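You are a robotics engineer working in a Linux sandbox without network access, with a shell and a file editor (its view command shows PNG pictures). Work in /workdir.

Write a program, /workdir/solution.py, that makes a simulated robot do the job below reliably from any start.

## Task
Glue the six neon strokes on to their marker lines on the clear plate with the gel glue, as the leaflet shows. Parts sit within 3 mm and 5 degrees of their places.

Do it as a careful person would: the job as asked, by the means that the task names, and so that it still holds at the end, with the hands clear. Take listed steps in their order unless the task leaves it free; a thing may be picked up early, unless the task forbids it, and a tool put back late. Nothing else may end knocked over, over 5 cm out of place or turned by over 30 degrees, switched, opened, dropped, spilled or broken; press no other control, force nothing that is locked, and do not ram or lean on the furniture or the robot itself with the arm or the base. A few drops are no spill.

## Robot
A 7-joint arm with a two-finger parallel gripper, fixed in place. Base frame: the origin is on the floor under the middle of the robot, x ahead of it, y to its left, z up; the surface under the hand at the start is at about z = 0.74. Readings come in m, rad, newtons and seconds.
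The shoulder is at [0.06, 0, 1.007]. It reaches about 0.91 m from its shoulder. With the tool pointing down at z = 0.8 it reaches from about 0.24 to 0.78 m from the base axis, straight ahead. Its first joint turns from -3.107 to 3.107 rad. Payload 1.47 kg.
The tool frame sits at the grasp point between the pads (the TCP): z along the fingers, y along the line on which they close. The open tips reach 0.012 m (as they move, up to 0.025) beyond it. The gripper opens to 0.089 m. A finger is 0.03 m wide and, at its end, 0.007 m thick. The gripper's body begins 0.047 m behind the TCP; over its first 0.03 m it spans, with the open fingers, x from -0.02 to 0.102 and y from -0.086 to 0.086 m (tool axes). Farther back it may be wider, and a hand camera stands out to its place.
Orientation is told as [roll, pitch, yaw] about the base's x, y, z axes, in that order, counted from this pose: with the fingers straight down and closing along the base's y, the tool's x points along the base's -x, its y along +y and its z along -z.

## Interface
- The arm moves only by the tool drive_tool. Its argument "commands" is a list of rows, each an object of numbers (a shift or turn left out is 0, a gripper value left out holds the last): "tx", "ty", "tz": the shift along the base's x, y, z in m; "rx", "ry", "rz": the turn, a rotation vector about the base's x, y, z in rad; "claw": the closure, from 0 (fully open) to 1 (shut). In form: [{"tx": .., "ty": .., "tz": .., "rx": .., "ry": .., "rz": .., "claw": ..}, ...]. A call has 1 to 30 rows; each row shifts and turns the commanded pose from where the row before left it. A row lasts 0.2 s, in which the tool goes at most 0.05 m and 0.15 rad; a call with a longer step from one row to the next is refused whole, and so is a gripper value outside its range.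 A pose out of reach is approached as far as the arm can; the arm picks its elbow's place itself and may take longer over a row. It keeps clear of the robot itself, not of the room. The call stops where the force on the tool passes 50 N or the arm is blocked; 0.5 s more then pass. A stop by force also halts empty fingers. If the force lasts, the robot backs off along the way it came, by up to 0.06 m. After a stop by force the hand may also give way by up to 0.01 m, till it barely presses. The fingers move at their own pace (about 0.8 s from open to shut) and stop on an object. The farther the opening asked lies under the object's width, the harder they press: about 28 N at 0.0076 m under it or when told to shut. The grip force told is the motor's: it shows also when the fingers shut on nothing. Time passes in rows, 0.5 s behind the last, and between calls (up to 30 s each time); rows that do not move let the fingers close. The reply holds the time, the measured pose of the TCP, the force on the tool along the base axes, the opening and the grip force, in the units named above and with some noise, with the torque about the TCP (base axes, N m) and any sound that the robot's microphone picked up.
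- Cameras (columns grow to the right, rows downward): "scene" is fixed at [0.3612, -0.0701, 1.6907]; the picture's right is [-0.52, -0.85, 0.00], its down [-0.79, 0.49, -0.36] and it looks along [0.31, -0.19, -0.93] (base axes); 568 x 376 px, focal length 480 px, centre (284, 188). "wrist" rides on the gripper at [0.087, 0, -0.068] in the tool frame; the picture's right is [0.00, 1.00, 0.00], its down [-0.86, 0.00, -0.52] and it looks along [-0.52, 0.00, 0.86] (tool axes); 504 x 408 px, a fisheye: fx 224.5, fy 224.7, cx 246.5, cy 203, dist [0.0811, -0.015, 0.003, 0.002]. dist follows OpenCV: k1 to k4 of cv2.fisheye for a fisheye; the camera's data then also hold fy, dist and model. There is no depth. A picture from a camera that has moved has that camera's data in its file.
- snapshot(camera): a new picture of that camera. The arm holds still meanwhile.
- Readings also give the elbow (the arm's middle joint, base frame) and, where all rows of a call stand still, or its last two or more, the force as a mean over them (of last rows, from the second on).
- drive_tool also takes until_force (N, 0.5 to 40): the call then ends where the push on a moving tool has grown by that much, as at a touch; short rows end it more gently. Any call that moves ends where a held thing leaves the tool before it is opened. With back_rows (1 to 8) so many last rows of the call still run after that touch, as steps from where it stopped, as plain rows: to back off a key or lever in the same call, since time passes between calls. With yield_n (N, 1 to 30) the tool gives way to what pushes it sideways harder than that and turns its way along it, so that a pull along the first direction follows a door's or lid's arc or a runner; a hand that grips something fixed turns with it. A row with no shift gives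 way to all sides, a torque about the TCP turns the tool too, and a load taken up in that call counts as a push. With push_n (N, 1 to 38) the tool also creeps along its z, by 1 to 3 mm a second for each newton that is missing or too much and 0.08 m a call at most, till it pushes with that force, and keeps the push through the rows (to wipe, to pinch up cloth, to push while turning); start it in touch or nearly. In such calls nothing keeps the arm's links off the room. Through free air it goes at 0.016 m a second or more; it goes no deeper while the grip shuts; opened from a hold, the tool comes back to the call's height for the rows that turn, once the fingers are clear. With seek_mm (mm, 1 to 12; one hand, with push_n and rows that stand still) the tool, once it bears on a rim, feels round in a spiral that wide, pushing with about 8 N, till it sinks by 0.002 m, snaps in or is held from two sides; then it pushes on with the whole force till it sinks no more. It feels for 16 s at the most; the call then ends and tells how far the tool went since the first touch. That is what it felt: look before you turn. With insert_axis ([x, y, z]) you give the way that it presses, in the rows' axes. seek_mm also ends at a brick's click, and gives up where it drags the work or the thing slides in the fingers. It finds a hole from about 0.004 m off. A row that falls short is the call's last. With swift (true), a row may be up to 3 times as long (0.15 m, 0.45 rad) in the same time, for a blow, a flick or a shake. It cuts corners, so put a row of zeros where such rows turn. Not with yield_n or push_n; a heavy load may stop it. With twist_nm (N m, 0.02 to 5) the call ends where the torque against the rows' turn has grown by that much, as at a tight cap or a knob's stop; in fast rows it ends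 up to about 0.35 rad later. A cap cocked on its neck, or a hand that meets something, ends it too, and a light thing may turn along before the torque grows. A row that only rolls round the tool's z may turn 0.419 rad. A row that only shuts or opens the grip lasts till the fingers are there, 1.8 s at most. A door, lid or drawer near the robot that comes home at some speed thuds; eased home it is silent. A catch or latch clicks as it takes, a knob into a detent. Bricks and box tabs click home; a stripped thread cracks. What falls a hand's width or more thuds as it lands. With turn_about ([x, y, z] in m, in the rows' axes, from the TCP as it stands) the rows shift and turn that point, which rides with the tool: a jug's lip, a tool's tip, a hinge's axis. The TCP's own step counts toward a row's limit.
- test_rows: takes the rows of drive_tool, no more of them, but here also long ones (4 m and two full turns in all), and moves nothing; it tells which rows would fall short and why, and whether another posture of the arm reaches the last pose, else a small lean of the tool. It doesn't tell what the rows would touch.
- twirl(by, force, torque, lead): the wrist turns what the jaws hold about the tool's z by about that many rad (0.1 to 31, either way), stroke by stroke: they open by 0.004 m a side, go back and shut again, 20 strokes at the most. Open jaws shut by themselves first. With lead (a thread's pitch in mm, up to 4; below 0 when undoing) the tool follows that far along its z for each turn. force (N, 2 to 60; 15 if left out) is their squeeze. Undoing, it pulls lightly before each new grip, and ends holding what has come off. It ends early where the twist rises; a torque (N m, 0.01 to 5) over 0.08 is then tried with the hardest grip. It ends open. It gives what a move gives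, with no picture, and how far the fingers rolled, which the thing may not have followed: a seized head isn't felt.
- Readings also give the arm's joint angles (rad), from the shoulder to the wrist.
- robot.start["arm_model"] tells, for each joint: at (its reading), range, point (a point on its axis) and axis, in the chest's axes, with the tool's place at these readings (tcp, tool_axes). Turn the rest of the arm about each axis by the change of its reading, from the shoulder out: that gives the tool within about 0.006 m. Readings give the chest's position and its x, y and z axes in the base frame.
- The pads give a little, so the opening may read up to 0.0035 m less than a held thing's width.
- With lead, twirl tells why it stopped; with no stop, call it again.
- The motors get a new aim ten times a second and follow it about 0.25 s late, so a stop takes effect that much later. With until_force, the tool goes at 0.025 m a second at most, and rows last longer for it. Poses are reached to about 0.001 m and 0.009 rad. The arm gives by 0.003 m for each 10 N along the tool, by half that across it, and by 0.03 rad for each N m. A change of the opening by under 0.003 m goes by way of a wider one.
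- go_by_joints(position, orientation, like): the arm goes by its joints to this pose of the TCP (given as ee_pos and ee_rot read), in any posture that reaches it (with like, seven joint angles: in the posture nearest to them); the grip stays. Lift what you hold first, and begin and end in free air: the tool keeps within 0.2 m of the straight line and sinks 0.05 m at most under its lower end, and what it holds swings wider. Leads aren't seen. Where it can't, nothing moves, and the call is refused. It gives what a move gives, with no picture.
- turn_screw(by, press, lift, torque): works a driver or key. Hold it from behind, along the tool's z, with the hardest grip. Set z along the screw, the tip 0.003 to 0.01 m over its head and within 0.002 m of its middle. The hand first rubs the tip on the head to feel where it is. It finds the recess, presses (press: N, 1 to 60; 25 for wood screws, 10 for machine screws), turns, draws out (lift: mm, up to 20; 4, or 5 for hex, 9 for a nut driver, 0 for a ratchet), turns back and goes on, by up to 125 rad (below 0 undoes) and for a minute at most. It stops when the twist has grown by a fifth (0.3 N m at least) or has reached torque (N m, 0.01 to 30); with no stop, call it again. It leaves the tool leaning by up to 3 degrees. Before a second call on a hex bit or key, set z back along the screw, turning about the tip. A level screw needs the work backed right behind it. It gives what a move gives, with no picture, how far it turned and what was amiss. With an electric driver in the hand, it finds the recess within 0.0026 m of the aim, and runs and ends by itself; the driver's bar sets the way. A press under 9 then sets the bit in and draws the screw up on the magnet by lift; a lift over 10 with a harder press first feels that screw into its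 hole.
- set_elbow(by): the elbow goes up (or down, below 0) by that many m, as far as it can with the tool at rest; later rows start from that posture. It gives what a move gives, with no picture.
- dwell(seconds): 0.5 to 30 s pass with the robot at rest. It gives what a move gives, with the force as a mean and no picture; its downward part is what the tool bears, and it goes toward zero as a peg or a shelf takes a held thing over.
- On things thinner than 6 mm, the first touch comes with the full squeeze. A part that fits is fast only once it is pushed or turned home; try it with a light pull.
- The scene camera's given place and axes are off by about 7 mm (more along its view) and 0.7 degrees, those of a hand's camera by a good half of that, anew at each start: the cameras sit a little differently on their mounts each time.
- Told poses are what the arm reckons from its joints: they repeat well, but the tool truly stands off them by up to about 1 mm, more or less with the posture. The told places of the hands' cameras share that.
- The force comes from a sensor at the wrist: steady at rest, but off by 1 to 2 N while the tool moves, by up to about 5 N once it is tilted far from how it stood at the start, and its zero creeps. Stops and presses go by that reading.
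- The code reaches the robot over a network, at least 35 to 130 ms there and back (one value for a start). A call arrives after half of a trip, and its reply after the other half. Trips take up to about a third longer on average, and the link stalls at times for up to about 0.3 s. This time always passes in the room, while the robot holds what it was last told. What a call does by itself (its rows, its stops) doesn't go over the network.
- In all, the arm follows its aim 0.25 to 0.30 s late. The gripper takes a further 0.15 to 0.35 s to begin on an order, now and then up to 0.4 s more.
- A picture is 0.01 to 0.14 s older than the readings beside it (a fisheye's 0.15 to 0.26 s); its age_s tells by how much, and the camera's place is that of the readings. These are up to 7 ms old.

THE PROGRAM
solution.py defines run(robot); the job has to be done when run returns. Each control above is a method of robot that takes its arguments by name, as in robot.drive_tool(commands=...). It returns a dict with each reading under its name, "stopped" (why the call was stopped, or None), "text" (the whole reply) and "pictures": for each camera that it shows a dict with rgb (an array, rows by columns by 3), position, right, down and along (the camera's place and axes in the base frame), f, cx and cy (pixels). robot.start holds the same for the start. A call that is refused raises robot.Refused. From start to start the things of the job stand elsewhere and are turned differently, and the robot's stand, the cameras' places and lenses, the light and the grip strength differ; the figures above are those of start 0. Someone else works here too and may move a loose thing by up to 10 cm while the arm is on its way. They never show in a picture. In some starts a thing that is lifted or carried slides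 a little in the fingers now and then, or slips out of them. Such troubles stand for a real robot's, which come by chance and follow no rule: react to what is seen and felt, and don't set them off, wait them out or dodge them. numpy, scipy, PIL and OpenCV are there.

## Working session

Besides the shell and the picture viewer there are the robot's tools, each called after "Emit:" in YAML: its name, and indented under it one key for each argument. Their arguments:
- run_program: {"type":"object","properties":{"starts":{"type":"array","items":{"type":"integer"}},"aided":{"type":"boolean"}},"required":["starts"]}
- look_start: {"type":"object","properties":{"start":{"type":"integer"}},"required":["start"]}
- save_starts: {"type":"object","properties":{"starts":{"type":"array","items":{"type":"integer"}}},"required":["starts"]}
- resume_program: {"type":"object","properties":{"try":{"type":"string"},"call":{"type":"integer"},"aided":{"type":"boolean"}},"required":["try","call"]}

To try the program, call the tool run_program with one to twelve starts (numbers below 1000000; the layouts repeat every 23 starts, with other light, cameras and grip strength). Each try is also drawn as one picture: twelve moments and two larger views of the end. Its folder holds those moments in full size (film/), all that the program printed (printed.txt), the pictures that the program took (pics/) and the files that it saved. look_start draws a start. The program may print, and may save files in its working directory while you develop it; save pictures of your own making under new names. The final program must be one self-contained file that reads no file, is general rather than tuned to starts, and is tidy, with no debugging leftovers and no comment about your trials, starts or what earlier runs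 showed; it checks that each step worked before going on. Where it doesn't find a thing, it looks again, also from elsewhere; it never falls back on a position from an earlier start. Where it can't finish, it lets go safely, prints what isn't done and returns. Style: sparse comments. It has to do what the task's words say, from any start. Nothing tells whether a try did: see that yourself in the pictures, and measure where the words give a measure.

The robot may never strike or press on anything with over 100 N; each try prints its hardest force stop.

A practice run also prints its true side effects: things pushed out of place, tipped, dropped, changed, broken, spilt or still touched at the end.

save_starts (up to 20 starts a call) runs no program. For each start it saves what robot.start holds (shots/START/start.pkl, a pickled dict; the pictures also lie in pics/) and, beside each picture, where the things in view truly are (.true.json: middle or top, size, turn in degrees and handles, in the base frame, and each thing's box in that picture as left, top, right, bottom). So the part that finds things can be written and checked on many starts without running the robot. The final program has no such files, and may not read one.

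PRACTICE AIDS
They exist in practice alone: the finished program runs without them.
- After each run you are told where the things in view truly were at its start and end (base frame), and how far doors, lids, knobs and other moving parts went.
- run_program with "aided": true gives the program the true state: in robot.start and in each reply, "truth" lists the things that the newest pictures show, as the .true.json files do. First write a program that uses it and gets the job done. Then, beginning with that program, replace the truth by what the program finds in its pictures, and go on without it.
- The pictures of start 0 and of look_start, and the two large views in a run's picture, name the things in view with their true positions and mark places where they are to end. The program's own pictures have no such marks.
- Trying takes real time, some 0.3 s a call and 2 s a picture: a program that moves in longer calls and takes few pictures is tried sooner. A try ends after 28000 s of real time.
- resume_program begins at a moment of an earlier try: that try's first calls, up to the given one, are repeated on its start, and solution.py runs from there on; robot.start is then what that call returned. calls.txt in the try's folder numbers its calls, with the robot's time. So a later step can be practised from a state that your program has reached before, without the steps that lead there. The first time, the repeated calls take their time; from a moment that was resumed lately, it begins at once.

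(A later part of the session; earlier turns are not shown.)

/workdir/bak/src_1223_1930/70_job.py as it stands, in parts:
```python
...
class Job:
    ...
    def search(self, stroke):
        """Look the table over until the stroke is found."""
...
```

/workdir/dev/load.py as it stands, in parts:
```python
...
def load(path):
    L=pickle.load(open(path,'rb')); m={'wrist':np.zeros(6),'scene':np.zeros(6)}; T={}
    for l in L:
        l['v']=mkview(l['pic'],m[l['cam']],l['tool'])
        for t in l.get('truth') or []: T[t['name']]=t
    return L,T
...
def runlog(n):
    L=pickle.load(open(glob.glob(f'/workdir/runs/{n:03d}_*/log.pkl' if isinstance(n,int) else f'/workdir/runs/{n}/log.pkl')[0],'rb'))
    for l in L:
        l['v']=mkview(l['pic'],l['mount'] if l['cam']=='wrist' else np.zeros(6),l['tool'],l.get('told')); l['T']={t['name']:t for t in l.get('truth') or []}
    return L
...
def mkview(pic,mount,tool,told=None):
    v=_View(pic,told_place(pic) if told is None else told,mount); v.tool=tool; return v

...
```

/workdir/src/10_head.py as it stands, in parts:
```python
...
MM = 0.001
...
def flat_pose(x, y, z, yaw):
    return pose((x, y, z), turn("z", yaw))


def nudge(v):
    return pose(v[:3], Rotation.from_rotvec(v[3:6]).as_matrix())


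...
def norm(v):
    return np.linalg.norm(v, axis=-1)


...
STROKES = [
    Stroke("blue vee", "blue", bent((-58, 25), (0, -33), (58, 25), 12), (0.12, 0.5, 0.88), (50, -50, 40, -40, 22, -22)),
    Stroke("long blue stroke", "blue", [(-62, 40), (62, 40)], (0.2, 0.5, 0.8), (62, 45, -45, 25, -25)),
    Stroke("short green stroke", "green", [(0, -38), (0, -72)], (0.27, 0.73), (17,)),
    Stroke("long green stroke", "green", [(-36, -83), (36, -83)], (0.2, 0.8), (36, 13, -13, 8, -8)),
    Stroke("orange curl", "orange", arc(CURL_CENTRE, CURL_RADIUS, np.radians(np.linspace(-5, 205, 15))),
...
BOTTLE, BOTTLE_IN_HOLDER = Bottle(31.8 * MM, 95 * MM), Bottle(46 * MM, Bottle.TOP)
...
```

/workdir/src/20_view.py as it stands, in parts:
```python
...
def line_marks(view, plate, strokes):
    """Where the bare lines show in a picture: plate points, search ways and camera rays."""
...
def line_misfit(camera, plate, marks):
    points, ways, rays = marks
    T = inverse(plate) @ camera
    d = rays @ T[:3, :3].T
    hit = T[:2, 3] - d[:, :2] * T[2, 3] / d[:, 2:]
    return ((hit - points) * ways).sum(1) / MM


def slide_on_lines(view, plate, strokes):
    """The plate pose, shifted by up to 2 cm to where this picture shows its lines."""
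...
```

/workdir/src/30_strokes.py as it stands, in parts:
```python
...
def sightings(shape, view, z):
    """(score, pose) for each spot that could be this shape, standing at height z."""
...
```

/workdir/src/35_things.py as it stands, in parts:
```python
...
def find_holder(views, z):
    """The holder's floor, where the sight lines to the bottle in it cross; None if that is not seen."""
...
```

```bash
cd /workdir; cat src/30_strokes.py; cat dev/t67.py; cat dev/t68.py; cat dev/load.py
```

```text
# ---------------------------------------------------------------- finding coloured things

TINTS = {"blue": (-0.45, 0.65), "green": (-0.62, -0.08), "pink": (0.52, 0.1), "orange": (0.5, -0.8),
         "yellow": (0.13, -1.3)}


def colour_mask(view, colour, closing):
    tint = np.array(TINTS[colour])
    along, across = (view.chroma @ w / (tint @ tint) for w in (tint, tint[::-1] * [1, -1]))
    mask = (along > 0.42) & (np.abs(across) < 0.1 + 0.22 * along)
    return cv2.morphologyEx(mask.astype(np.uint8), cv2.MORPH_CLOSE, np.ones((closing, closing), np.uint8))


def trace(view, contour):
    """Outline pixels moved to the middle of their colour step, and which may be a hiding thing's edge."""
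    way = (np.roll(contour, -2, 0) - np.roll(contour, 2, 0))[:, ::-1] * [-1, 1]
    way = way / (norm(way)[:, None] + 1e-6)
    pixels = (contour[:, None] + way[:, None] * np.arange(-1.5, 4.1, 0.5)[:, None]).astype(np.float32)
    profile = cv2.remap(view.rgb.astype(np.float32), pixels[..., 0], pixels[..., 1], cv2.INTER_LINEAR)
    apart = norm(profile - profile[:, -1:])
    apart /= apart[:, :7].max(1, keepdims=True) + 1e-6
    reach = np.clip(0.5 * np.clip(2 * apart[:, 1:] - 0.5, 0, 1).sum(1) - 1.25, -0.5, 2.5)
    light = profile.max(2) / view.table_light
    doubtful = (light[:, -3:].min(1) < 0.3) | (light[:, 4:].min(1) < np.minimum(0.25, 0.7 * light[:, 0]))
    doubtful |= np.any((contour < 3) | (contour > view.size - 4), axis=1)
    return contour + way * np.where(doubtful, 0, reach)[:, None], doubtful


def contours(mask):
    found = cv2.findContours(mask, cv2.RETR_EXTERNAL, cv2.CHAIN_APPROX_NONE)[0]
    return [c[:, 0] for c in found if cv2.contourArea(c) >= 10]


class Outline:
    """The edge of some coloured spots in one picture, for fitting a shape to."""

    def __init__(self, view, mask, spots):
        pixels, doubtful = (np.concatenate(a) for a in zip(*(trace(view, c) for c in spots)))
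        every = len(pixels) // 250 + 1
        self.view, self.mask, self.origin = view, mask, view.camera[:3, 3]
        self.rays, self.doubtful = view.rays(pixels[::every]), doubtful[::every]

    def gaps(self, shape, T):
        return shape.gaps(apply(inverse(T), self.origin), self.rays @ T[:3, :3])

    def keep(self, chosen):
        self.rays, self.doubtful = self.rays[chosen], self.doubtful[chosen]

    def agreement(self, shape, T):
        """0 to 1: the share of the outline that lies on the shape's, times that of the shape in colour."""
        allowed = 0.5 * MM + 0.8 * norm(T[:3, 3] - self.origin) / self.view.focal[0]
        on_edge = np.abs(self.gaps(shape, T)[~self.doubtful]) < allowed
        core = self.view.project(apply(T, shape.core))
        coloured = self.view.sample(self.mask, core) > 0
        lit = self.view.sample(self.view.shade, core) > 0.3
        return on_edge.sum() / (len(on_edge) + 1) * coloured.sum() / max((coloured | lit).sum(), 1)


def fit(shape, outlines, start, spread, pivot=np.eye(4)):
    """The best pose near start; spread tells how far it may be shifted and turned in the pivot's frame."""
    free, doubtful = np.flatnonzero(spread), np.concatenate([o.doubtful for o in outlines])
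    weight = np.sqrt(max(len(doubtful) / len(outlines) / 60, 1))

    def place(x):
        step = np.zeros(6)
        step[free] = x[1:] * np.asarray(spread)[free]
        return start @ pivot @ nudge(step) @ inverse(pivot)

    def misfit(x):
        T = place(x)
        gaps = np.concatenate([o.gaps(shape, T) for o in outlines]) / MM - 0.3 * x[0]
        gaps = np.where(doubtful, np.maximum(gaps - 0.3, 0), gaps)
        return np.r_[gaps / (0.25 + gaps ** 2) ** 0.25 * 2, weight * x]

    return place(least_squares(misfit, np.zeros(len(free) + 1), xtol=1e-3, ftol=1e-3, max_nfev=25).x)


ANYHOW = (0.02, 0.02, 0.02, 0.5, 0.5, 0.5)
ASKEW = (0.02, 0.02, 0.01, 0.1, 0.1, 0.5)
SLOPING = (0.02, 0.02, 0.01, 0, 0.15, 0.5)
ON_LEVEL = (0.02, 0.02, 0, 0, 0, 0.5)
UPRIGHT = (0.01, 0.01, 0, 0, 0, 0)
SAGGED = (0.1 * MM, 0.4 * MM, 0.01, 0.004, 0, 0.01)
SWUNG = (1 * MM, 0.4 * MM, 0.01, 0.004, 0.1, 0)


def sightings(shape, view, z):
    """(score, pose) for each spot that could be this shape, standing at height z."""
    mask, found = colour_mask(view, shape.colour, 3), []
    for spot in contours(mask):
        points = view.on_level(spot[::len(spot) // 100 + 1], z + shape.core[:, 2].mean())[:, :2]
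        middle = points.mean(0)
        if norm(middle - SHOULDER[:2]) > 1.0 or not shape.could_cover(points - middle):
            continue
        outline = Outline(view, mask, [spot])
        T = fit(shape, [outline], flat_pose(*middle, z, shape.rough_yaw(points - middle)), ON_LEVEL)
        found.append((outline.agreement(shape, T) * (1 - outline.doubtful.mean()), T))
    return found


def find(shape, views, z):
    """Where the pictures agree that the shape stands, or None."""
    seen = [s for view in views for s in sightings(shape, view, z) if s[0] > 0.5]

    def support(sighting):
        return sum(score ** 4 for score, T in seen if norm(T[:3, 3] - sighting[1][:3, 3]) < 8 * MM) + sighting[0]

    best = max(seen, key=support, default=None)
    return best[1] if best and support(best) > 1.2 else None


def outline_near(shape, view, T, others):
    """The outline of the shape's colour around T, less that of look-alikes; None if there is none."""
    mask = colour_mask(view, shape.colour, 7)
    core = cKDTree(view.project(apply(T, shape.core)))
    spots = [c for c in contours(mask) if core.query(c)[0].min() < 40]
    if not spots:
        return None
    outline = Outline(view, mask, spots)
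    for other, place in others:
        if other.colour == shape.colour:
            outline.keep(outline.gaps(other, place) > 1.5 * MM)
    return outline


def refit(shape, views, start, spread, others=(), pivot=np.eye(4)):
    """(agreement, pose) of a shape that is expected near start; others are look-alikes with their poses."""
    outlines, T = [o for o in (outline_near(shape, view, start, others) for view in views) if o], start
    for limit in (12 * MM, 4 * MM):
        for outline in outlines:
            outline.keep(outline.gaps(shape, T) < limit)
        outlines = [o for o in outlines if (~o.doubtful).sum() >= 12]
        if len(outlines) < min(len(views), 2):
            return 0.0, start
        T = fit(shape, outlines, start if limit > 5 * MM else T, spread, pivot)
        if isinstance(shape, Stroke) and not isinstance(shape, Tumbled):
            for o in outlines:
                o.doubtful |= shape.on_cut_end(apply(inverse(T), o.origin), o.rays @ T[:3, :3])
    return np.mean([o.agreement(shape, T) for o in outlines]), T


def mismatch(stroke, view, T, others):
    """The area (pixels) where the picture belies the stroke's pose: its colour outside it, or none inside."""
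    corners = view.project(apply(T, stroke.skin([0.0, HEIGHT], 5 * MM)))
    low, high = (np.clip(c, 0, view.size - 1).astype(int) for c in (corners.min(0) - 25, corners.max(0) + 25))
    pixels = np.stack(np.meshgrid(*(np.arange(a, b + 1, 2) for a, b in zip(low, high))), axis=-1)
    rays, window = view.rays(pixels.reshape(-1, 2)), (pixels[..., 1], pixels[..., 0])

    def gaps(shape, place):
        return shape.gaps(apply(inverse(place), view.camera[:3, 3]), rays @ place[:3, :3]).reshape(pixels.shape[:2])

    gap, coloured = gaps(stroke, T), colour_mask(view, stroke.colour, 9)[window] > 0
    spots = cv2.connectedComponents(coloured.astype(np.uint8))[1]
    extra = np.isin(spots, spots[coloured & (gap < 0)]) & (gap > 2 * MM)
    for other, place in others:
        if other.colour == stroke.colour:
            extra &= gaps(other, place) > 2.5 * MM
    missing = (gap < -1.5 * MM) & ~coloured & (view.shade[window] > 0.45)
    return 4 * int(cv2.morphologyEx((extra | missing).astype(np.uint8), cv2.MORPH_OPEN, np.ones((2, 2))).sum())


def pinch_of(shape, in_hand):
    """The frame, in the thing's own, in which it can sag and swing between the pads."""
    tool = inverse(in_hand)
    spot = shape.core[norm(shape.core - apply(tool, (0, 0, 0.015))).argmin()]
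    return flat_pose(*spot, np.arctan2(-tool[0, 1], tool[1, 1]))
exec(open('/workdir/dev/load.py').read())
rng=np.random.default_rng(0); C=[]
for f in sorted(glob.glob('runs/04[125]_*/log.pkl')):
    d=f.split('/')[1]; L=pickle.load(open(f,'rb')); first=None; keep=False
    for i,l in enumerate(L):
        t={t['name']:t for t in l.get('truth') or []}.get('gel glue bottle')
        if l['held']!='glue bottle': first=None; continue
        if l['cam']=='wrist' and t and l['opening']>.02 and t['tilt']<10:
            T=l['tool']@l['in_hand']; e=apply(T,(0,0,.0485))-t['centre']
            c=dict(d=d,i=i,pic=l['pic'],told=l['told'],mount=l['mount'],tool=l['tool'],in_hand=l['in_hand'],t=t,e=e,op=l['opening'])
            if first is None: first=c; c['first']=None; n=0; continue
            n+=1; c['first']=first
            if n<=2 and (norm(e-first['e'])>.003 or rng.random()<.12): C.append(c)
pickle.dump(C,open('/tmp/bot.pkl','wb')); print(len(C))
exec(open('/workdir/dev/load.py').read())
C=pickle.load(open('/tmp/bot.pkl','rb'))
def est(c,spread,ref):
    v=mkview(c['pic'],c['mount'],c['tool'],c['told']); start=c['tool']@ref; pinch=pinch_of(BOTTLE,ref); F=inverse(start@pinch)
    s,T=refit(BOTTLE,[v],start,spread,pivot=pinch); mid=apply(F,apply(start,(0,0,.0485)))
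    return s,(apply(F,apply(T,(0,0,.0485)))-mid)*1000,(apply(F,c['t']['centre'])-mid)*1000
N=[]
for c in C:
    ref=c['first']['in_hand']; sp=(.01,.4*MM,.01,.004,0,.01)
    s,e,t=est(c,sp,ref); s0,e0,t0=est(c['first'],sp,ref)
    if norm((t-t0)[[0,2]])>2.5: print(c['d'],c['i'],c['first']['op'],c['op'],'true',(t-t0)[[0,2]].round(1),c['t']['tilt'],'est',round(s,2),e[[0,2]].round(1),'rel',(e-e0)[[0,2]].round(1))
    else: N.append(np.r_[e[[0,2]],(e-e0)[[0,2]]])
N=np.array(N); print(len(N),'mean',N.mean(0),'sd',N.std(0),'max',np.abs(N).max(0))
import glob,pickle,numpy as np
for f in sorted(glob.glob('/workdir/src/*.py')): exec(compile(open(f).read(),f,'exec'))
np.set_printoptions(precision=2,suppress=True,linewidth=170)
def load(path):
    L=pickle.load(open(path,'rb')); m={'wrist':np.zeros(6),'scene':np.zeros(6)}; T={}
    for l in L:
        l['v']=mkview(l['pic'],m[l['cam']],l['tool'])
        for t in l.get('truth') or []: T[t['name']]=t
    return L,T
TN=dict(zip([s.name for s in STROKES],['blue neon vee','long blue neon stroke','short green neon stroke','long green neon stroke','orange neon curl','pink neon hook']))
def true_pose(s,t):
    c=np.array(t.get('middle',t.get('centre'))); yaw=np.radians(t['turn'] if 'turn' in t else t['yaw'])
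    k=s.skin([0.0])[:,:2]; bb=(k.min(0)+k.max(0))/2
    return flat_pose(c[0],c[1],c[2]-0.008,yaw)@pose(at_height(-bb,0))
def survey(n):
    L,T=load(glob.glob(f'/workdir/runs/01[56]_start{n}/log.pkl')[0])
    W=[l['v'] for l in L if l['cam']=='wrist']
    p=T['marked clear plate']; c=p.get('middle',p.get('centre'))
    P=calibrate(W,flat_pose(c[0],c[1],.747,-np.pi/2),True)
    return L,T,P
def tile(v,s,S,extra=(),size=250,outline=None):
    px=v.project(apply(S,s.core)); c=(px.min(0)+px.max(0))/2; h=max((px.max(0)-px.min(0)).max()/2+24,22); k=size/2/h
    M=np.array([[k,0,size/2-k*c[0]],[0,k,size/2-k*c[1]]]); im=cv2.warpAffine(v.rgb[...,::-1].copy(),M,(size,size),flags=cv2.INTER_CUBIC)
    g=np.stack(np.meshgrid(np.arange(size),np.arange(size)),-1).reshape(-1,2); g=(g-M[:,2])/k
    for X,col in [(S,(0,0,255))]+[(e,(0,255,255)) for e in extra]:
        m=(s.gaps(apply(inverse(X),v.camera[:3,3]),v.rays(g)@X[:3,:3])<0).reshape(size,size).astype(np.uint8)
        cv2.drawContours(im,cv2.findContours(m,cv2.RETR_LIST,cv2.CHAIN_APPROX_NONE)[0],-1,col,1)
    if outline is not None:
        for q in outline: cv2.circle(im,tuple(np.int32(q*k+M[:,2]+.5)),1,(255,255,255),-1)
    return im[::-1,::-1].copy()
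def sheet(tiles,cols=6,path='/tmp/a.png'):
    while len(tiles)%cols: tiles.append(tiles[0]*0)
    cv2.imwrite(path,np.vstack([np.hstack(tiles[k:k+cols]) for k in range(0,len(tiles),cols)]))
import json
from PIL import Image
def picview(f,mount,C):
    d=json.load(open(f[:-4]+'.json')); d['rgb']=np.array(Image.open(f).convert('RGB')); v=mkview(d,mount,None); v.tool=v.told@inverse(C); return v
def show(T): return np.r_[T[:3,3]*1000,np.degrees(Rotation.from_matrix(T[:3,:3]).as_rotvec())].round(1)

def make_room(n):
    L,T,P=survey(n); W=[l['v'] for l in L if l['cam']=='wrist']
    R=Room(P,find(BOTTLE_IN_HOLDER,W,.752),find_leaflets(W,P),bare_table(W))
    for s in STROKES: R.things[s]=true_pose(s,T[TN[s.name]])
    R.note_clutter(); return R
BYNAME={s.name:s for s in STROKES+[BOTTLE]}
def runlog(n):
    L=pickle.load(open(glob.glob(f'/workdir/runs/{n:03d}_*/log.pkl' if isinstance(n,int) else f'/workdir/runs/{n}/log.pkl')[0],'rb'))
    for l in L:
        l['v']=mkview(l['pic'],l['mount'] if l['cam']=='wrist' else np.zeros(6),l['tool'],l.get('told')); l['T']={t['name']:t for t in l.get('truth') or []}
    return L
def recal(d,dz=0):
    import re
    L=runlog(d); level=float(re.search(r'level ([\d.]+)',open(f'/workdir/runs/{d}/out.txt').read())[1])+dz
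    W=[l for l in L if l['cam']=='wrist']; m=W[10]['mount'].copy(); M=inverse(W[0]['tool'])@W[0]['v'].told
    for l in W: l['v']=mkview(l['pic'],m,l['tool']); l['v'].told=l['tool']@M
    P=W[10]['plate'].copy(); P[2,3]=level
    return L,calibrate([l['v'] for l in W[:10]],P,True)
def centre(s,T):
    k=s.skin([0.0])[:,:2]; return apply(T,np.r_[(k.min(0)+k.max(0))/2,.008])
def cases(*kinds):
    for d,kind,name,l,P in pickle.load(open('/tmp/cases.pkl','rb')):
        if kind in kinds:
            l['v']=mkview(l['pic'],l['mount'],l['tool']); l['v'].told=l['told']; yield d,kind,BYNAME.get(name),l,P

_View=View
def mkview(pic,mount,tool,told=None):
    v=_View(pic,told_place(pic) if told is None else told,mount); v.tool=tool; return v

def dbg(*a): print('  dbg',*a)
def room_at(L,i):
    W=[l for l in L if l['cam']=='wrist'][:10]; V=[mkview(l['pic'],L[12]['mount'],l['tool'],l.get('told')) for l in W]; P=L[i]['plate']
    R=Room(P,find_holder(V,P[2,3]-PLATE_RISE+HOLDER_FLOOR),find_leaflets(V,P),bare_table(V))
    R.things={BYNAME[k]:T for k,T in L[10]['strokes'].items()}; R.note_clutter()
    R.things={BYNAME[k]:T for k,T in L[i]['strokes'].items() if k!='glue bottle'}; return R
```

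```bash
cd /workdir; grep -n -i "trouble\|holder\|level\|survey" runs/045_start145/out.txt | cut -c1-220 | head -40; ls runs/045_start145 runs/045_start145/pics | head -30
```

```text
1:  36.7 p9 level 0.7487 fit 0.7461
2:  38.0 p9 TROUBLE the marker lines do not show clearly | 1.065] elbow: [0.1432, -0.1841, 1.2261] joints allow a turn about the tool's z of: [4.538, -2.269] chest position: [0.0, 0.0001, 1.0069] chest axes: [[1.0, 0.0, 
3:  81.8 p23 level 0.749 fit 0.7472
4:  83.2 p23 TROUBLE the glue bottle is not to be seen | 1.169] elbow: [0.1561, -0.1582, 1.2401] joints allow a turn about the tool's z of: [4.538, -2.269] chest position: [0.0, 0.0001, 1.0069] chest axes: [[1.0, 0.0, 0.
5: 143.8 p37 level 0.7486 fit 0.7475
6: 145.2 p37 survey [ 570.4 -229.9  748.6    0.     0.   -89.8] found 6 leaflets [[734.4, -141.9, 2.0]] mount [ 1.2   0.78  5.94 -3.74 -4.59  2.23]
9: 159.6 p39 holder 0.96 [-0.6 -1.2] err [0.3 0.7 2.1] tilt 0
24: 195.4 p45 holder 0.97 [ 2.3 -1.3] err [ 0.3 -0.3  2.1] tilt 0
38: 254.1 p50 holder 0.97 [0.6 0.5] err [ 0.3 -0.3  2.1] tilt 0
50: 279.6 p53 TROUBLE the arm did not get there (stopped in row 11: the held thing left the tool; the commanded pose is now the measured one) | sition: [-0.0001, 0.0, 1.0069] chest axes: [[1.0, -0.0001, 0.0001], [0.0001,
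68: 389.2 p74 holder 0.59 [ 5.9 -1.9] err [1.3 0.7 2.1] tilt 0
69: 389.2 p74 TROUBLE the glue bottle is not in its holder |  2.641] elbow: [0.1591, -0.193, 1.2109] joints allow a turn about the tool's z of: [1.396, -6.283] chest position: [0.0, 0.0001, 1.0069] chest axes: [[1.0, 0.0
71: 411.4 p83 holder 0.94 [ 3.6 -1.6] err [1.3 0.7 2.1] tilt 0
86: 445.3 p89 holder 0.76 [ 5.2 -1.2] err [ 0.3 -0.3  2.1] tilt 0
100: 508.6 p94 holder 0.94 [ 1.3 -2.6] err [ 0.3 -0.3  2.1] tilt 0
114: 540.9 p100 holder 0.87 [ 2.5 -3.3] err [1.3 0.7 2.1] tilt 0
148: 731.9 p123 holder 0.88 [ 2.  -3.9] err [1.3 0.7 2.1] tilt 0
162: 764.3 p129 holder 0.78 [ 4.  -3.8] err [0.3 0.7 2.1] tilt 0
176: 819.6 p134 holder 0.96 [ 0.1 -1.1] err [0.3 0.7 2.1] tilt 0
190: 850.2 p140 holder 0.84 [ 3.5 -0.9] err [ 0.3 -1.3  2.1] tilt 0
194: 866.8 p141 TROUBLE the arm did not get there (stopped in row 9: the held thing left the tool; the commanded pose is now the measured one) | st position: [-0.0001, 0.0001, 1.0069] chest axes: [[1.0, 0.0, 0.0001], [0.
210: 971.2 p160 holder 0.97 [-2.3  0. ] err [ 0.3 -1.3  2.1] tilt 0
224:1005.0 p166 holder 0.97 [ 0.8 -1.1] err [ 0.3 -0.3  2.1] tilt 0
238:1059.5 p171 holder 0.91 [ 3.3 -1.8] err [ 0.3 -0.3  2.1] tilt 0
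252:1086.6 p177 holder 0.79 [ 3.  -4.7] err [1.3 0.7 2.1] tilt 0
runs/045_start145:
calls.txt
film
film.png
log.pkl
out.txt
pics
printed.txt
solution.py

runs/045_start145/pics:
000_scene.json
000_scene.png
000_wrist.json
000_wrist.png
003_wrist.json
003_wrist.png
006_wrist.json
006_wrist.png
008_wrist.json
008_wrist.png
010_wrist.json
010_wrist.png
013_wrist.json
013_wrist.png
015_wrist.json
015_wrist.png
018_wrist.json
018_wrist.png
020_wrist.json
```

```bash
cd /workdir; cat dev/pv.py; python3 dev/pv.py 045_start145 4 0.8 0 1 2 3 4 5 6 7 8 9 12 13
```

```text
exec(open('/workdir/dev/load.py').read())
import sys
# pv.py run cols scale idx... [crop=l,t,r,b]
L=runlog(sys.argv[1]); cols=int(sys.argv[2]); sc=float(sys.argv[3]); crop=None; tiles=[]
for a in sys.argv[4:]:
    if a.startswith('crop='): crop=list(map(int,a[5:].split(',')))
for a in sys.argv[4:]:
    if a.startswith('crop='): continue
    l=L[int(a)]; im=np.asarray(l['pic']['rgb'])[...,::-1]
    if l['cam']=='wrist':
        im=im[::-1,::-1]
    else: im=cv2.resize(im,(504,408))
    if crop: im=im[crop[1]:crop[3],crop[0]:crop[2]]
    im=cv2.resize(np.ascontiguousarray(im),None,fx=sc,fy=sc,interpolation=cv2.INTER_CUBIC); cv2.putText(im,f"{a} {l['time']:.0f}s",(4,16),0,.55,(0,0,255),1); tiles.append(im)
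sheet(tiles,cols)
```

View /tmp/a.png

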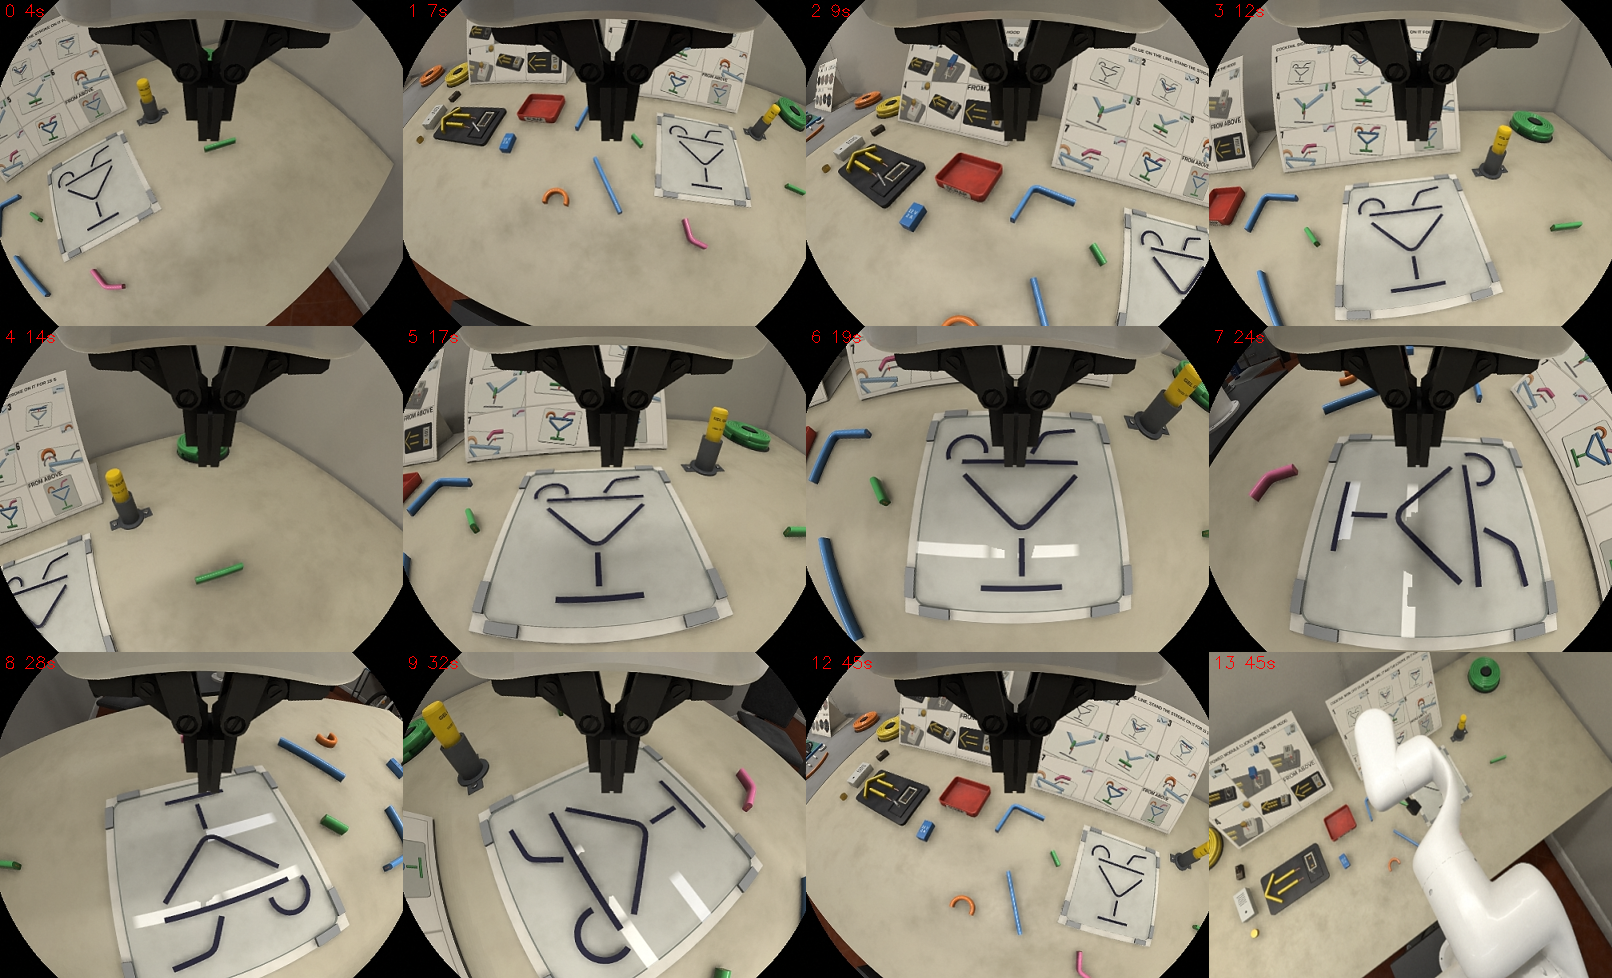

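```bash
cd /workdir; cat > dev/t69.py <<'E'
exec(open('/workdir/dev/load.py').read())
import sys
def calib(views, plate, level_known):
    mount, level = views[0].mount, plate[2, 3]
    for k in range(4):
        marks = [line_marks(v, plate if k else slide_on_lines(v, plate, STROKES), STROKES) for v in views]
        def unpack(x): return x[:6], plate @ flat_pose(*x[6:])
        def misfit(x):
            m, p = unpack(x)
            prior = np.r_[m / np.repeat([0.02, 0.04], 3), (p[2, 3] - level) / (0.02 * MM if level_known else 0.01)]
            return np.concatenate([line_misfit(v.told @ nudge(m), p, k) for v, k in zip(views, marks)] + [prior])
        fit = least_squares(misfit, np.r_[mount, np.zeros(4)], loss="soft_l1", f_scale=0.3, x_scale=MM)
        mount[:], plate = unpack(fit.x)
    n=[len(m[0]) for m in marks]; parts=np.split(fit.fun[:-7],np.cumsum(n)[:-1])
    good = int((np.abs(fit.fun) < 0.6).sum())
    print(level_known,'z',round(plate[2,3],4),'good',good,len(fit.fun),round(good/len(fit.fun),2),n,[round(float(np.sqrt((p**2).mean())),2) for p in parts if len(p)],mount*1000)
    return plate
L=runlog('045_start145')
for a,lev in ((0,.7487),(12,.749),(24,.7486)):
    W=[l for l in L[a:] if l['cam']=='wrist']
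    if a: W=W[:0]+[l for l in L[a+0:] if l['cam']=='wrist']
    print([ (L.index(l) if 0 else 0) for l in []],[round(l['time']) for l in W[:11]])
print([(i,l['cam'][0],round(l['time'])) for i,l in enumerate(L[:42])])
E
python3 dev/t69.py; cat dev/dbg.py | head -60
```

```text
[] [4, 7, 9, 12, 14, 17, 19, 24, 28, 32, 38]
[] [45, 49, 53, 55, 57, 60, 62, 65, 69, 73, 77]
[] [83, 91, 103, 106, 108, 111, 114, 124, 127, 132, 135]
[(0, 'w', 4), (1, 'w', 7), (2, 'w', 9), (3, 'w', 12), (4, 'w', 14), (5, 'w', 17), (6, 'w', 19), (7, 'w', 24), (8, 'w', 28), (9, 'w', 32), (10, 'w', 38), (11, 's', 38), (12, 'w', 45), (13, 's', 45), (14, 'w', 49), (15, 'w', 53), (16, 'w', 55), (17, 'w', 57), (18, 'w', 60), (19, 'w', 62), (20, 'w', 65), (21, 'w', 69), (22, 'w', 73), (23, 'w', 77), (24, 'w', 83), (25, 's', 83), (26, 'w', 91), (27, 's', 91), (28, 'w', 103), (29, 'w', 106), (30, 'w', 108), (31, 'w', 111), (32, 'w', 114), (33, 'w', 124), (34, 'w', 127), (35, 'w', 132), (36, 'w', 135), (37, 'w', 139), (38, 'w', 155), (39, 'w', 160), (40, 'w', 165), (41, 'w', 170)]
import pickle
DBG = dict(log=[], out=[], truth={}, job=None)
TN = dict(zip([s.name for s in STROKES] + ['glue bottle'], ['blue neon vee', 'long blue neon stroke', 'short green neon stroke', 'long green neon stroke', 'orange neon curl', 'pink neon hook', 'gel glue bottle']))
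np.set_printoptions(precision=2, suppress=True, linewidth=170)
def show(T): return np.r_[T[:3, 3] * 1000, np.degrees(Rotation.from_matrix(T[:3, :3]).as_rotvec())].round(1)
def dbg(*a):
    line = f"{DBG['job'].arm.time:6.1f} p{len(DBG['log']) - 1} " + ' '.join(map(str, a))
    DBG['out'].append(line); open('out.txt', 'a').write(line + '\n')
def dbg_start(job): DBG.update(job=job, log=[], out=[], truth={})
def dbg_look(arm, camera):
    r = arm.robot.snapshot(camera=camera); job = DBG['job']
    DBG['truth'] = {t['name']: t for t in r.get('truth') or []}
    DBG['log'].append(dict(cam=camera, pic=r['pictures'][camera], tool=arm.tool, told=arm.view(r['pictures'][camera], camera).told, opening=arm.opening, truth=r.get('truth'), time=arm.time, mount=arm.mounts['wrist'].copy(),
        held=job.held and job.held.name, in_hand=job.in_hand, plate=job.room and job.room.plate, strokes=job.room and {s.name: T for s, T in job.room.things.items()}))
    return arm.view(r['pictures'][camera], camera)
def dbg_err(thing, T):
    t = {t['name']: t for t in DBG['job'].arm.reading.get('truth') or []}.get(TN[thing.name]) and DBG['truth'].get(TN[thing.name]) or DBG['truth'].get(TN[thing.name])
    if not t: return ''
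    if isinstance(thing, Fallen): return f"err {((apply(T @ thing.upright, (0, 0, .0485 if thing.thing is BOTTLE else .008)) - t['centre']) * 1000).round(1)} tilt {t['tilt']}"
    if isinstance(thing, Tumbled): return f"err {((apply(T, (thing.hull.min(0) + thing.hull.max(0)) / 2) - t['centre']) * 1000).round(1)} tilt {t['tilt']} / {np.degrees(tilt_of(T)):.0f}"
    if thing is BOTTLE: return f"err {((apply(T, (0, 0, .0485)) - t['centre']) * 1000).round(1)} tilt {t['tilt']}"
    k = thing.skin([0.0])[:, :2]; c = apply(T, np.r_[(k.min(0) + k.max(0)) / 2, .008])
    dy = np.degrees(wrap(yaw_of(T) - np.radians(t['yaw']))); dy = (dy + 90) % 180 - 90 if thing.straight else dy
    return f"err {((c - t['centre']) * 1000).round(1)} {dy:.0f} tilt {t['tilt']}"
def dbg_survey(job, views):
    dbg('survey', show(job.room.plate), 'found', len(job.room.things), 'leaflets', [show(l)[[0, 1, 5]].tolist() for l in job.room.leaflets], 'mount', job.arm.mounts['wrist'] * 1000)
def dbg_end(job):
    pickle.dump(DBG['log'], open('log.pkl', 'wb'))
def dbg_true(stroke):
    t, p = DBG['truth'].get(TN[stroke.name]), DBG['truth'].get('marked clear plate')
    if not t or not p: return ''
    k = stroke.skin([0.0])[:, :2]; c = apply(flat_pose(*p['centre'], np.radians(p['yaw'])) @ stroke.home, np.r_[(k.min(0) + k.max(0)) / 2, .01])
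    return f"TRUE {((t['centre'] - c) * 1000).round(1)} {t['yaw'] - p['yaw']} tilt {t['tilt']}"
```

```bash
cd /workdir; python3 - <<'E'
s=open('dev/t69.py').read()
s=s[:s.index("L=runlog")]+'''
L=runlog('045_start145')
for idx,lev in ((range(10),.7487),(range(14,24),.749),(range(28,38),.7486)):
    m=np.zeros(6); V=[mkview(L[i]['pic'],m,L[i]['tool'],L[i]['told']) for i in idx]
    P=L[40]['plate'].copy(); P[2,3]=.747
    P=calib(V,P,False); P[2,3]=lev; P=calib(V,P,True)
    print([[round(float(s),2) for s,T in sightings(BOTTLE_IN_HOLDER,v,P[2,3]+.005) if norm(T[:2,3]-P[:2,3])<.3] for v in V])
    print(find_holder(V,P[2,3]+.005) is not None)
print([t for t in L[5]['truth'] if 'plate' in t['name'] or 'holder' in t['name'] or 'bottle' in t['name']])
'''
open('dev/t69.py','w').write(s)
E
python3 dev/t69.py; grep -h "level" runs/04[125]_*/out.txt | awk '{print $4-$6}' | sort -n | tr '\n' ' '
```

```text
False z 0.7461 good 904 1058 0.85 [58, 53, 75, 138, 75, 132, 127, 133, 128, 132] [0.24, 1.94, 0.6, 0.16, 0.69, 0.41, 0.53, 0.34, 0.35, 0.25] [ 1.17 -1.85  8.16 -9.73 -4.73  1.39]
True z 0.7487 good 794 1061 0.75 [58, 53, 77, 138, 75, 132, 127, 134, 128, 132] [0.4, 1.32, 0.7, 0.16, 0.8, 0.59, 1.07, 0.37, 0.38, 0.27] [  1.04  -0.8    6.01 -12.26  -3.98   0.99]
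[[0.8], [0.66], [], [0.83], [0.87], [], [0.51], [], [], []]
True
False z 0.7472 good 941 1046 0.9 [49, 84, 0, 136, 110, 128, 131, 135, 129, 137] [0.38, 0.64, 0.41, 0.32, 0.42, 0.44, 0.22, 0.33, 0.28] [  1.7   -2.09   7.03 -14.14  -7.01  -3.29]
True z 0.749 good 871 1049 0.83 [49, 84, 0, 136, 110, 131, 131, 135, 129, 137] [0.24, 0.49, 0.24, 0.41, 0.7, 0.67, 0.26, 0.37, 0.31] [  1.79  -1.43   5.49 -15.96  -7.44  -3.12]
[[0.61], [], [], [0.59], [0.51], [], [0.49], [], [], []]
False
False z 0.7475 good 925 1052 0.88 [98, 32, 127, 129, 0, 129, 130, 134, 128, 138] [0.34, 1.71, 0.35, 0.33, 0.49, 0.37, 0.36, 0.19, 0.27] [ 1.29  0.43  6.86 -2.46 -5.11  2.25]
True z 0.7486 good 902 1055 0.85 [97, 32, 127, 129, 0, 133, 130, 134, 128, 138] [0.33, 1.56, 0.32, 0.34, 0.66, 0.39, 0.37, 0.21, 0.28] [ 1.2   0.78  5.94 -3.74 -4.59  2.23]
[[0.8], [], [0.66], [0.36], [0.84], [], [0.54], [], [], []]
True
[{'name': 'marked clear plate', 'centre': [0.57, -0.23, 0.745], 'size': [0.2, 0.21, 0.004], 'yaw': -90.0, 'tilt': 0, 'foot_top_z': [0.743, 0.747]}, {'name': 'gel glue bottle', 'centre': [0.685, -0.425, 0.8], 'size': [0.026, 0.026, 0.097], 'yaw': -90.0, 'tilt': 0, 'foot_top_z': [0.752, 0.849]}]
-0.001 -0.0002 -0.0001 -0.0001 0 0.0001 0.0001 0.0002 0.0003 0.0003 0.0003 0.0004 0.0004 0.0005 0.0005 0.0006 0.0007 0.0007 0.0007 0.0007 0.0007 0.0008 0.0008 0.0009 0.0009 0.001 0.0011 0.0011 0.0011 0.0011 0.0013 0.0013 0.0014 0.0014 0.0015 0.0015 0.0018 0.0026 
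```

```bash
cd /workdir; cat > dev/t70.py <<'E'
exec(open('/workdir/dev/t69.py').read().split("L=runlog")[0])
import re
for d in sorted(glob.glob('runs/04[25]_*')):
    d=d.split('/')[1]; L=runlog(d); lev=float(re.search(r'level ([\d.]+)',open(f'runs/{d}/out.txt').read())[1])
    m=L[-1]['mount'].copy(); V=[mkview(l['pic'],m,l['tool'],l['told']) for l in L[:10]]
    P=next(l['plate'] for l in L if l['plate'] is not None).copy(); P[2,3]=lev
    print(d[-3:],'age',[round(L[0]['pic'].get('age_s',0),2)],end=' '); P=calib(V,P,True)
    print('     ',[max([round(float(s),2) for s,T in sightings(BOTTLE_IN_HOLDER,v,P[2,3]+.005) if norm(T[:2,3]-P[:2,3])<.4],default=0) for v in V])
E
python3 dev/t70.py | sed 's/True z//; s/\[[0-9, ]*\] \[/[/' | cut -c1-200
```

```text
122 age [0.16]  0.747 good 1064 1101 0.97 [0.14, 0.31, 0.41, 0.17, 0.35, 0.31, 0.33, 0.2, 0.17, 0.17] [ 4.31  2.28 -2.64 -0.29 10.09  4.43]
      [0.84, 0.74, 0, 0.82, 0.88, 0, 0.61, 0, 0, 0.92]
123 age [0.24]  0.7472 good 1026 1100 0.93 [0.19, 0.28, 0.57, 0.18, 0.26, 0.41, 0.57, 0.15, 0.23, 0.2] [-1.96  2.04 -2.16 -0.52  3.68 -4.19]
      [0.4, 0.49, 0, 0.86, 0.8, 0, 0.48, 0, 0, 0.91]
124 age [0.22]  0.7469 good 1005 1028 0.98 [0.19, 0.19, 0.8, 0.2, 0.16, 0.33, 0.28, 0.13, 0.16, 0.15] [-0.74  1.02  0.39 -4.37 -0.49  5.31]
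      [0, 0, 0, 0.84, 0.83, 0.64, 0, 0, 0, 0]
125 age [0.19]  0.7466 good 1049 1102 0.95 [0.3, 0.33, 0.61, 0.21, 0.46, 0.35, 0.26, 0.28, 0.13, 0.12] [-1.26  3.39 -2.69 -5.79  3.8  -3.62]
      [0.7, 0.79, 0, 0.87, 0.86, 0, 0.53, 0, 0, 0.91]
126 age [0.23]  0.7471 good 975 1086 0.9 [0.27, 0.29, 0.84, 0.18, 0.34, 0.52, 0.48, 0.16, 0.21, 0.21] [-4.    4.34  2.55 -0.27  4.8  -0.74]
      [0, 0.48, 0, 0.83, 0.83, 0, 0.49, 0, 0, 0.77]
127 age [0.2]  0.7474 good 1045 1091 0.96 [0.21, 0.33, 0.46, 0.24, 0.27, 0.32, 0.29, 0.25, 0.13, 0.12] [ 3.62  2.93 -4.91  1.71  2.19 -1.62]
      [0, 0.49, 0, 0.88, 0.89, 0.95, 0.52, 0, 0, 0.89]
128 age [0.23]  0.7475 good 975 1089 0.9 [0.34, 0.54, 0.78, 0.24, 0.22, 0.84, 0.31, 0.14, 0.27, 0.19] [ 1.    0.62  4.4  -0.91 -9.28  8.17]
      [0.78, 0.58, 0, 0.79, 0.83, 0, 0.53, 0, 0, 0.92]
129 age [0.18]  0.747 good 1035 1072 0.97 [0.14, 0.18, 0.26, 0.26, 0.4, 0.25, 0.17, 0.12, 0.12] [-1.32  1.8   7.21 -1.62  1.06  5.16]
      [0.66, 0, 0, 0.87, 0.85, 0.0, 0, 0.04, 0, 0]
130 age [0.25]  0.7473 good 1030 1119 0.92 [0.3, 0.92, 0.44, 0.26, 0.32, 0.49, 0.28, 0.28, 0.15, 0.29] [ 2.54 -1.33 -5.69  0.37 -6.3   0.74]
      [0.8, 0.72, 0, 0.77, 0.87, 0, 0.62, 0, 0, 0.83]
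131 age [0.25]  0.7471 good 1059 1079 0.98 [0.34, 0.21, 1.0, 0.17, 0.27, 0.23, 0.2, 0.11, 0.18, 0.25] [ 1.17  0.66 -3.06 -1.76 -2.03 -4.3 ]
      [0, 0.21, 0, 0.86, 0.82, 0, 0.38, 0, 0, 0.28]
132 age [0.18]  0.7471 good 1044 1106 0.94 [0.28, 0.22, 0.64, 0.3, 0.54, 0.27, 0.26, 0.27, 0.19, 0.15] [ 1.01  1.27 -2.84  2.06  4.41  2.88]
      [0.77, 0.53, 0, 0.88, 0.83, 0, 0.49, 0, 0, 0.9]
133 age [0.2]  0.7472 good 942 1118 0.84 [0.58, 0.28, 0.79, 0.22, 0.46, 0.68, 0.57, 0.22, 0.18, 0.22] [-2.25 -4.52 -4.07 -1.79  2.21  3.27]
      [0.52, 0.68, 0, 0.86, 0.84, 0, 0.51, 0, 0, 0.87]
134 age [0.2]  0.747 good 1014 1082 0.94 [0.45, 0.45, 1.08, 0.17, 0.33, 0.37, 0.3, 0.19, 0.14, 0.12] [ 0.04 -1.5   2.6  -9.47  6.74 -5.18]
      [0.74, 0.42, 0, 0.83, 0.83, 0, 0.61, 0, 0, 0.86]
135 age [0.22]  0.7471 good 1069 1109 0.96 [0.58, 0.33, 0.4, 0.29, 0.19, 0.24, 0.13, 0.17, 0.13, 0.1] [ 2.52  1.34  2.15  2.35 -0.35 -6.3 ]
      [0.84, 0.56, 0, 0.72, 0.82, 0, 0.46, 0, 0, 0.92]
136 age [0.23]  0.7463 good 984 1075 0.92 [0.38, 0.35, 0.97, 0.17, 0.32, 0.51, 0.44, 0.27, 0.25, 0.14] [-0.29  0.52 -6.06 -1.21  0.79 -2.6 ]
      [0, 0, 0, 0.89, 0.88, 0.95, 0.35, 0, 0, 0.0]
137 age [0.18]  0.747 good 1075 1091 0.99 [0.24, 0.3, 1.05, 0.2, 0.18, 0.28, 0.09, 0.14, 0.13, 0.12] [-5.22  1.11 -4.61  4.11  1.01 -0.95]
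      [0.52, 0.59, 0, 0.84, 0.88, 0.95, 0.54, 0, 0, 0.83]
138 age [0.23]  0.7465 good 987 1119 0.88 [0.22, 0.66, 0.5, 0.25, 0.57, 0.3, 0.54, 0.32, 0.23, 0.15] [-2.17  2.26 -4.88 -6.38  6.68  3.91]
      [0.88, 0.7, 0, 0.85, 0.87, 0, 0.69, 0, 0, 0.87]
139 age [0.25]  0.7471 good 1008 1070 0.94 [0.33, 0.4, 0.8, 0.34, 0.4, 0.27, 0.67, 0.25, 0.16, 0.25] [-3.52  3.81 -1.39 -4.72 -1.01 -0.76]
      [0, 0.48, 0, 0.9, 0.83, 0, 0.55, 0, 0, 0.38]
140 age [0.17]  0.7469 good 1065 1088 0.98 [0.28, 0.2, 0.76, 0.15, 0.26, 0.21, 0.23, 0.18, 0.12, 0.1] [ 3.07 -0.75 -0.7  -0.22  0.67 -3.17]
      [0.78, 0.8, 0, 0.8, 0.8, 0, 0.56, 0, 0, 0.91]
141 age [0.21]  0.7471 good 1042 1075 0.97 [0.22, 0.43, 0.67, 0.23, 0.3, 0.22, 0.14, 0.19, 0.16, 0.17] [ 3.2  -2.04  3.97  5.76  2.75  8.86]
      [0.82, 0.62, 0, 0.79, 0.78, 0, 0.48, 0, 0, 0.88]
142 age [0.19]  0.748 good 1015 1080 0.94 [0.39, 0.22, 1.26, 0.16, 0.33, 0.3, 0.32, 0.27, 0.17, 0.15] [  3.18  -3.42   0.67 -11.46  -0.53  -0.06]
      [0.61, 0, 0, 0.82, 0.84, 0, 0.45, 0, 0, 0]
143 age [0.23]  0.7472 good 913 1094 0.83 [0.3, 0.67, 0.94, 0.45, 0.64, 0.34, 0.16, 0.2, 0.13, 0.13] [ 0.8  -1.22  2.62 -1.9   4.1  -6.04]
      [0.65, 0.88, 0, 0.87, 0.84, 0, 0.6, 0, 0, 0]
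144 age [0.18]  0.747 good 1036 1062 0.98 [0.33, 0.23, 0.57, 0.21, 0.26, 0.36, 0.29, 0.14, 0.16, 0.14] [ 4.13  4.18 -3.49 -3.02  2.97  1.08]
      [0, 0, 0, 0.84, 0.88, 0.01, 0.35, 0, 0, 0.66]
145 age [0.22]  0.7487 good 794 1061 0.75 [0.4, 1.32, 0.7, 0.16, 0.8, 0.59, 1.07, 0.37, 0.38, 0.27] [  1.04  -0.8    6.01 -12.26  -3.98   0.99]
      [0.8, 0.66, 0, 0.83, 0.87, 0, 0.51, 0, 0, 0]
```

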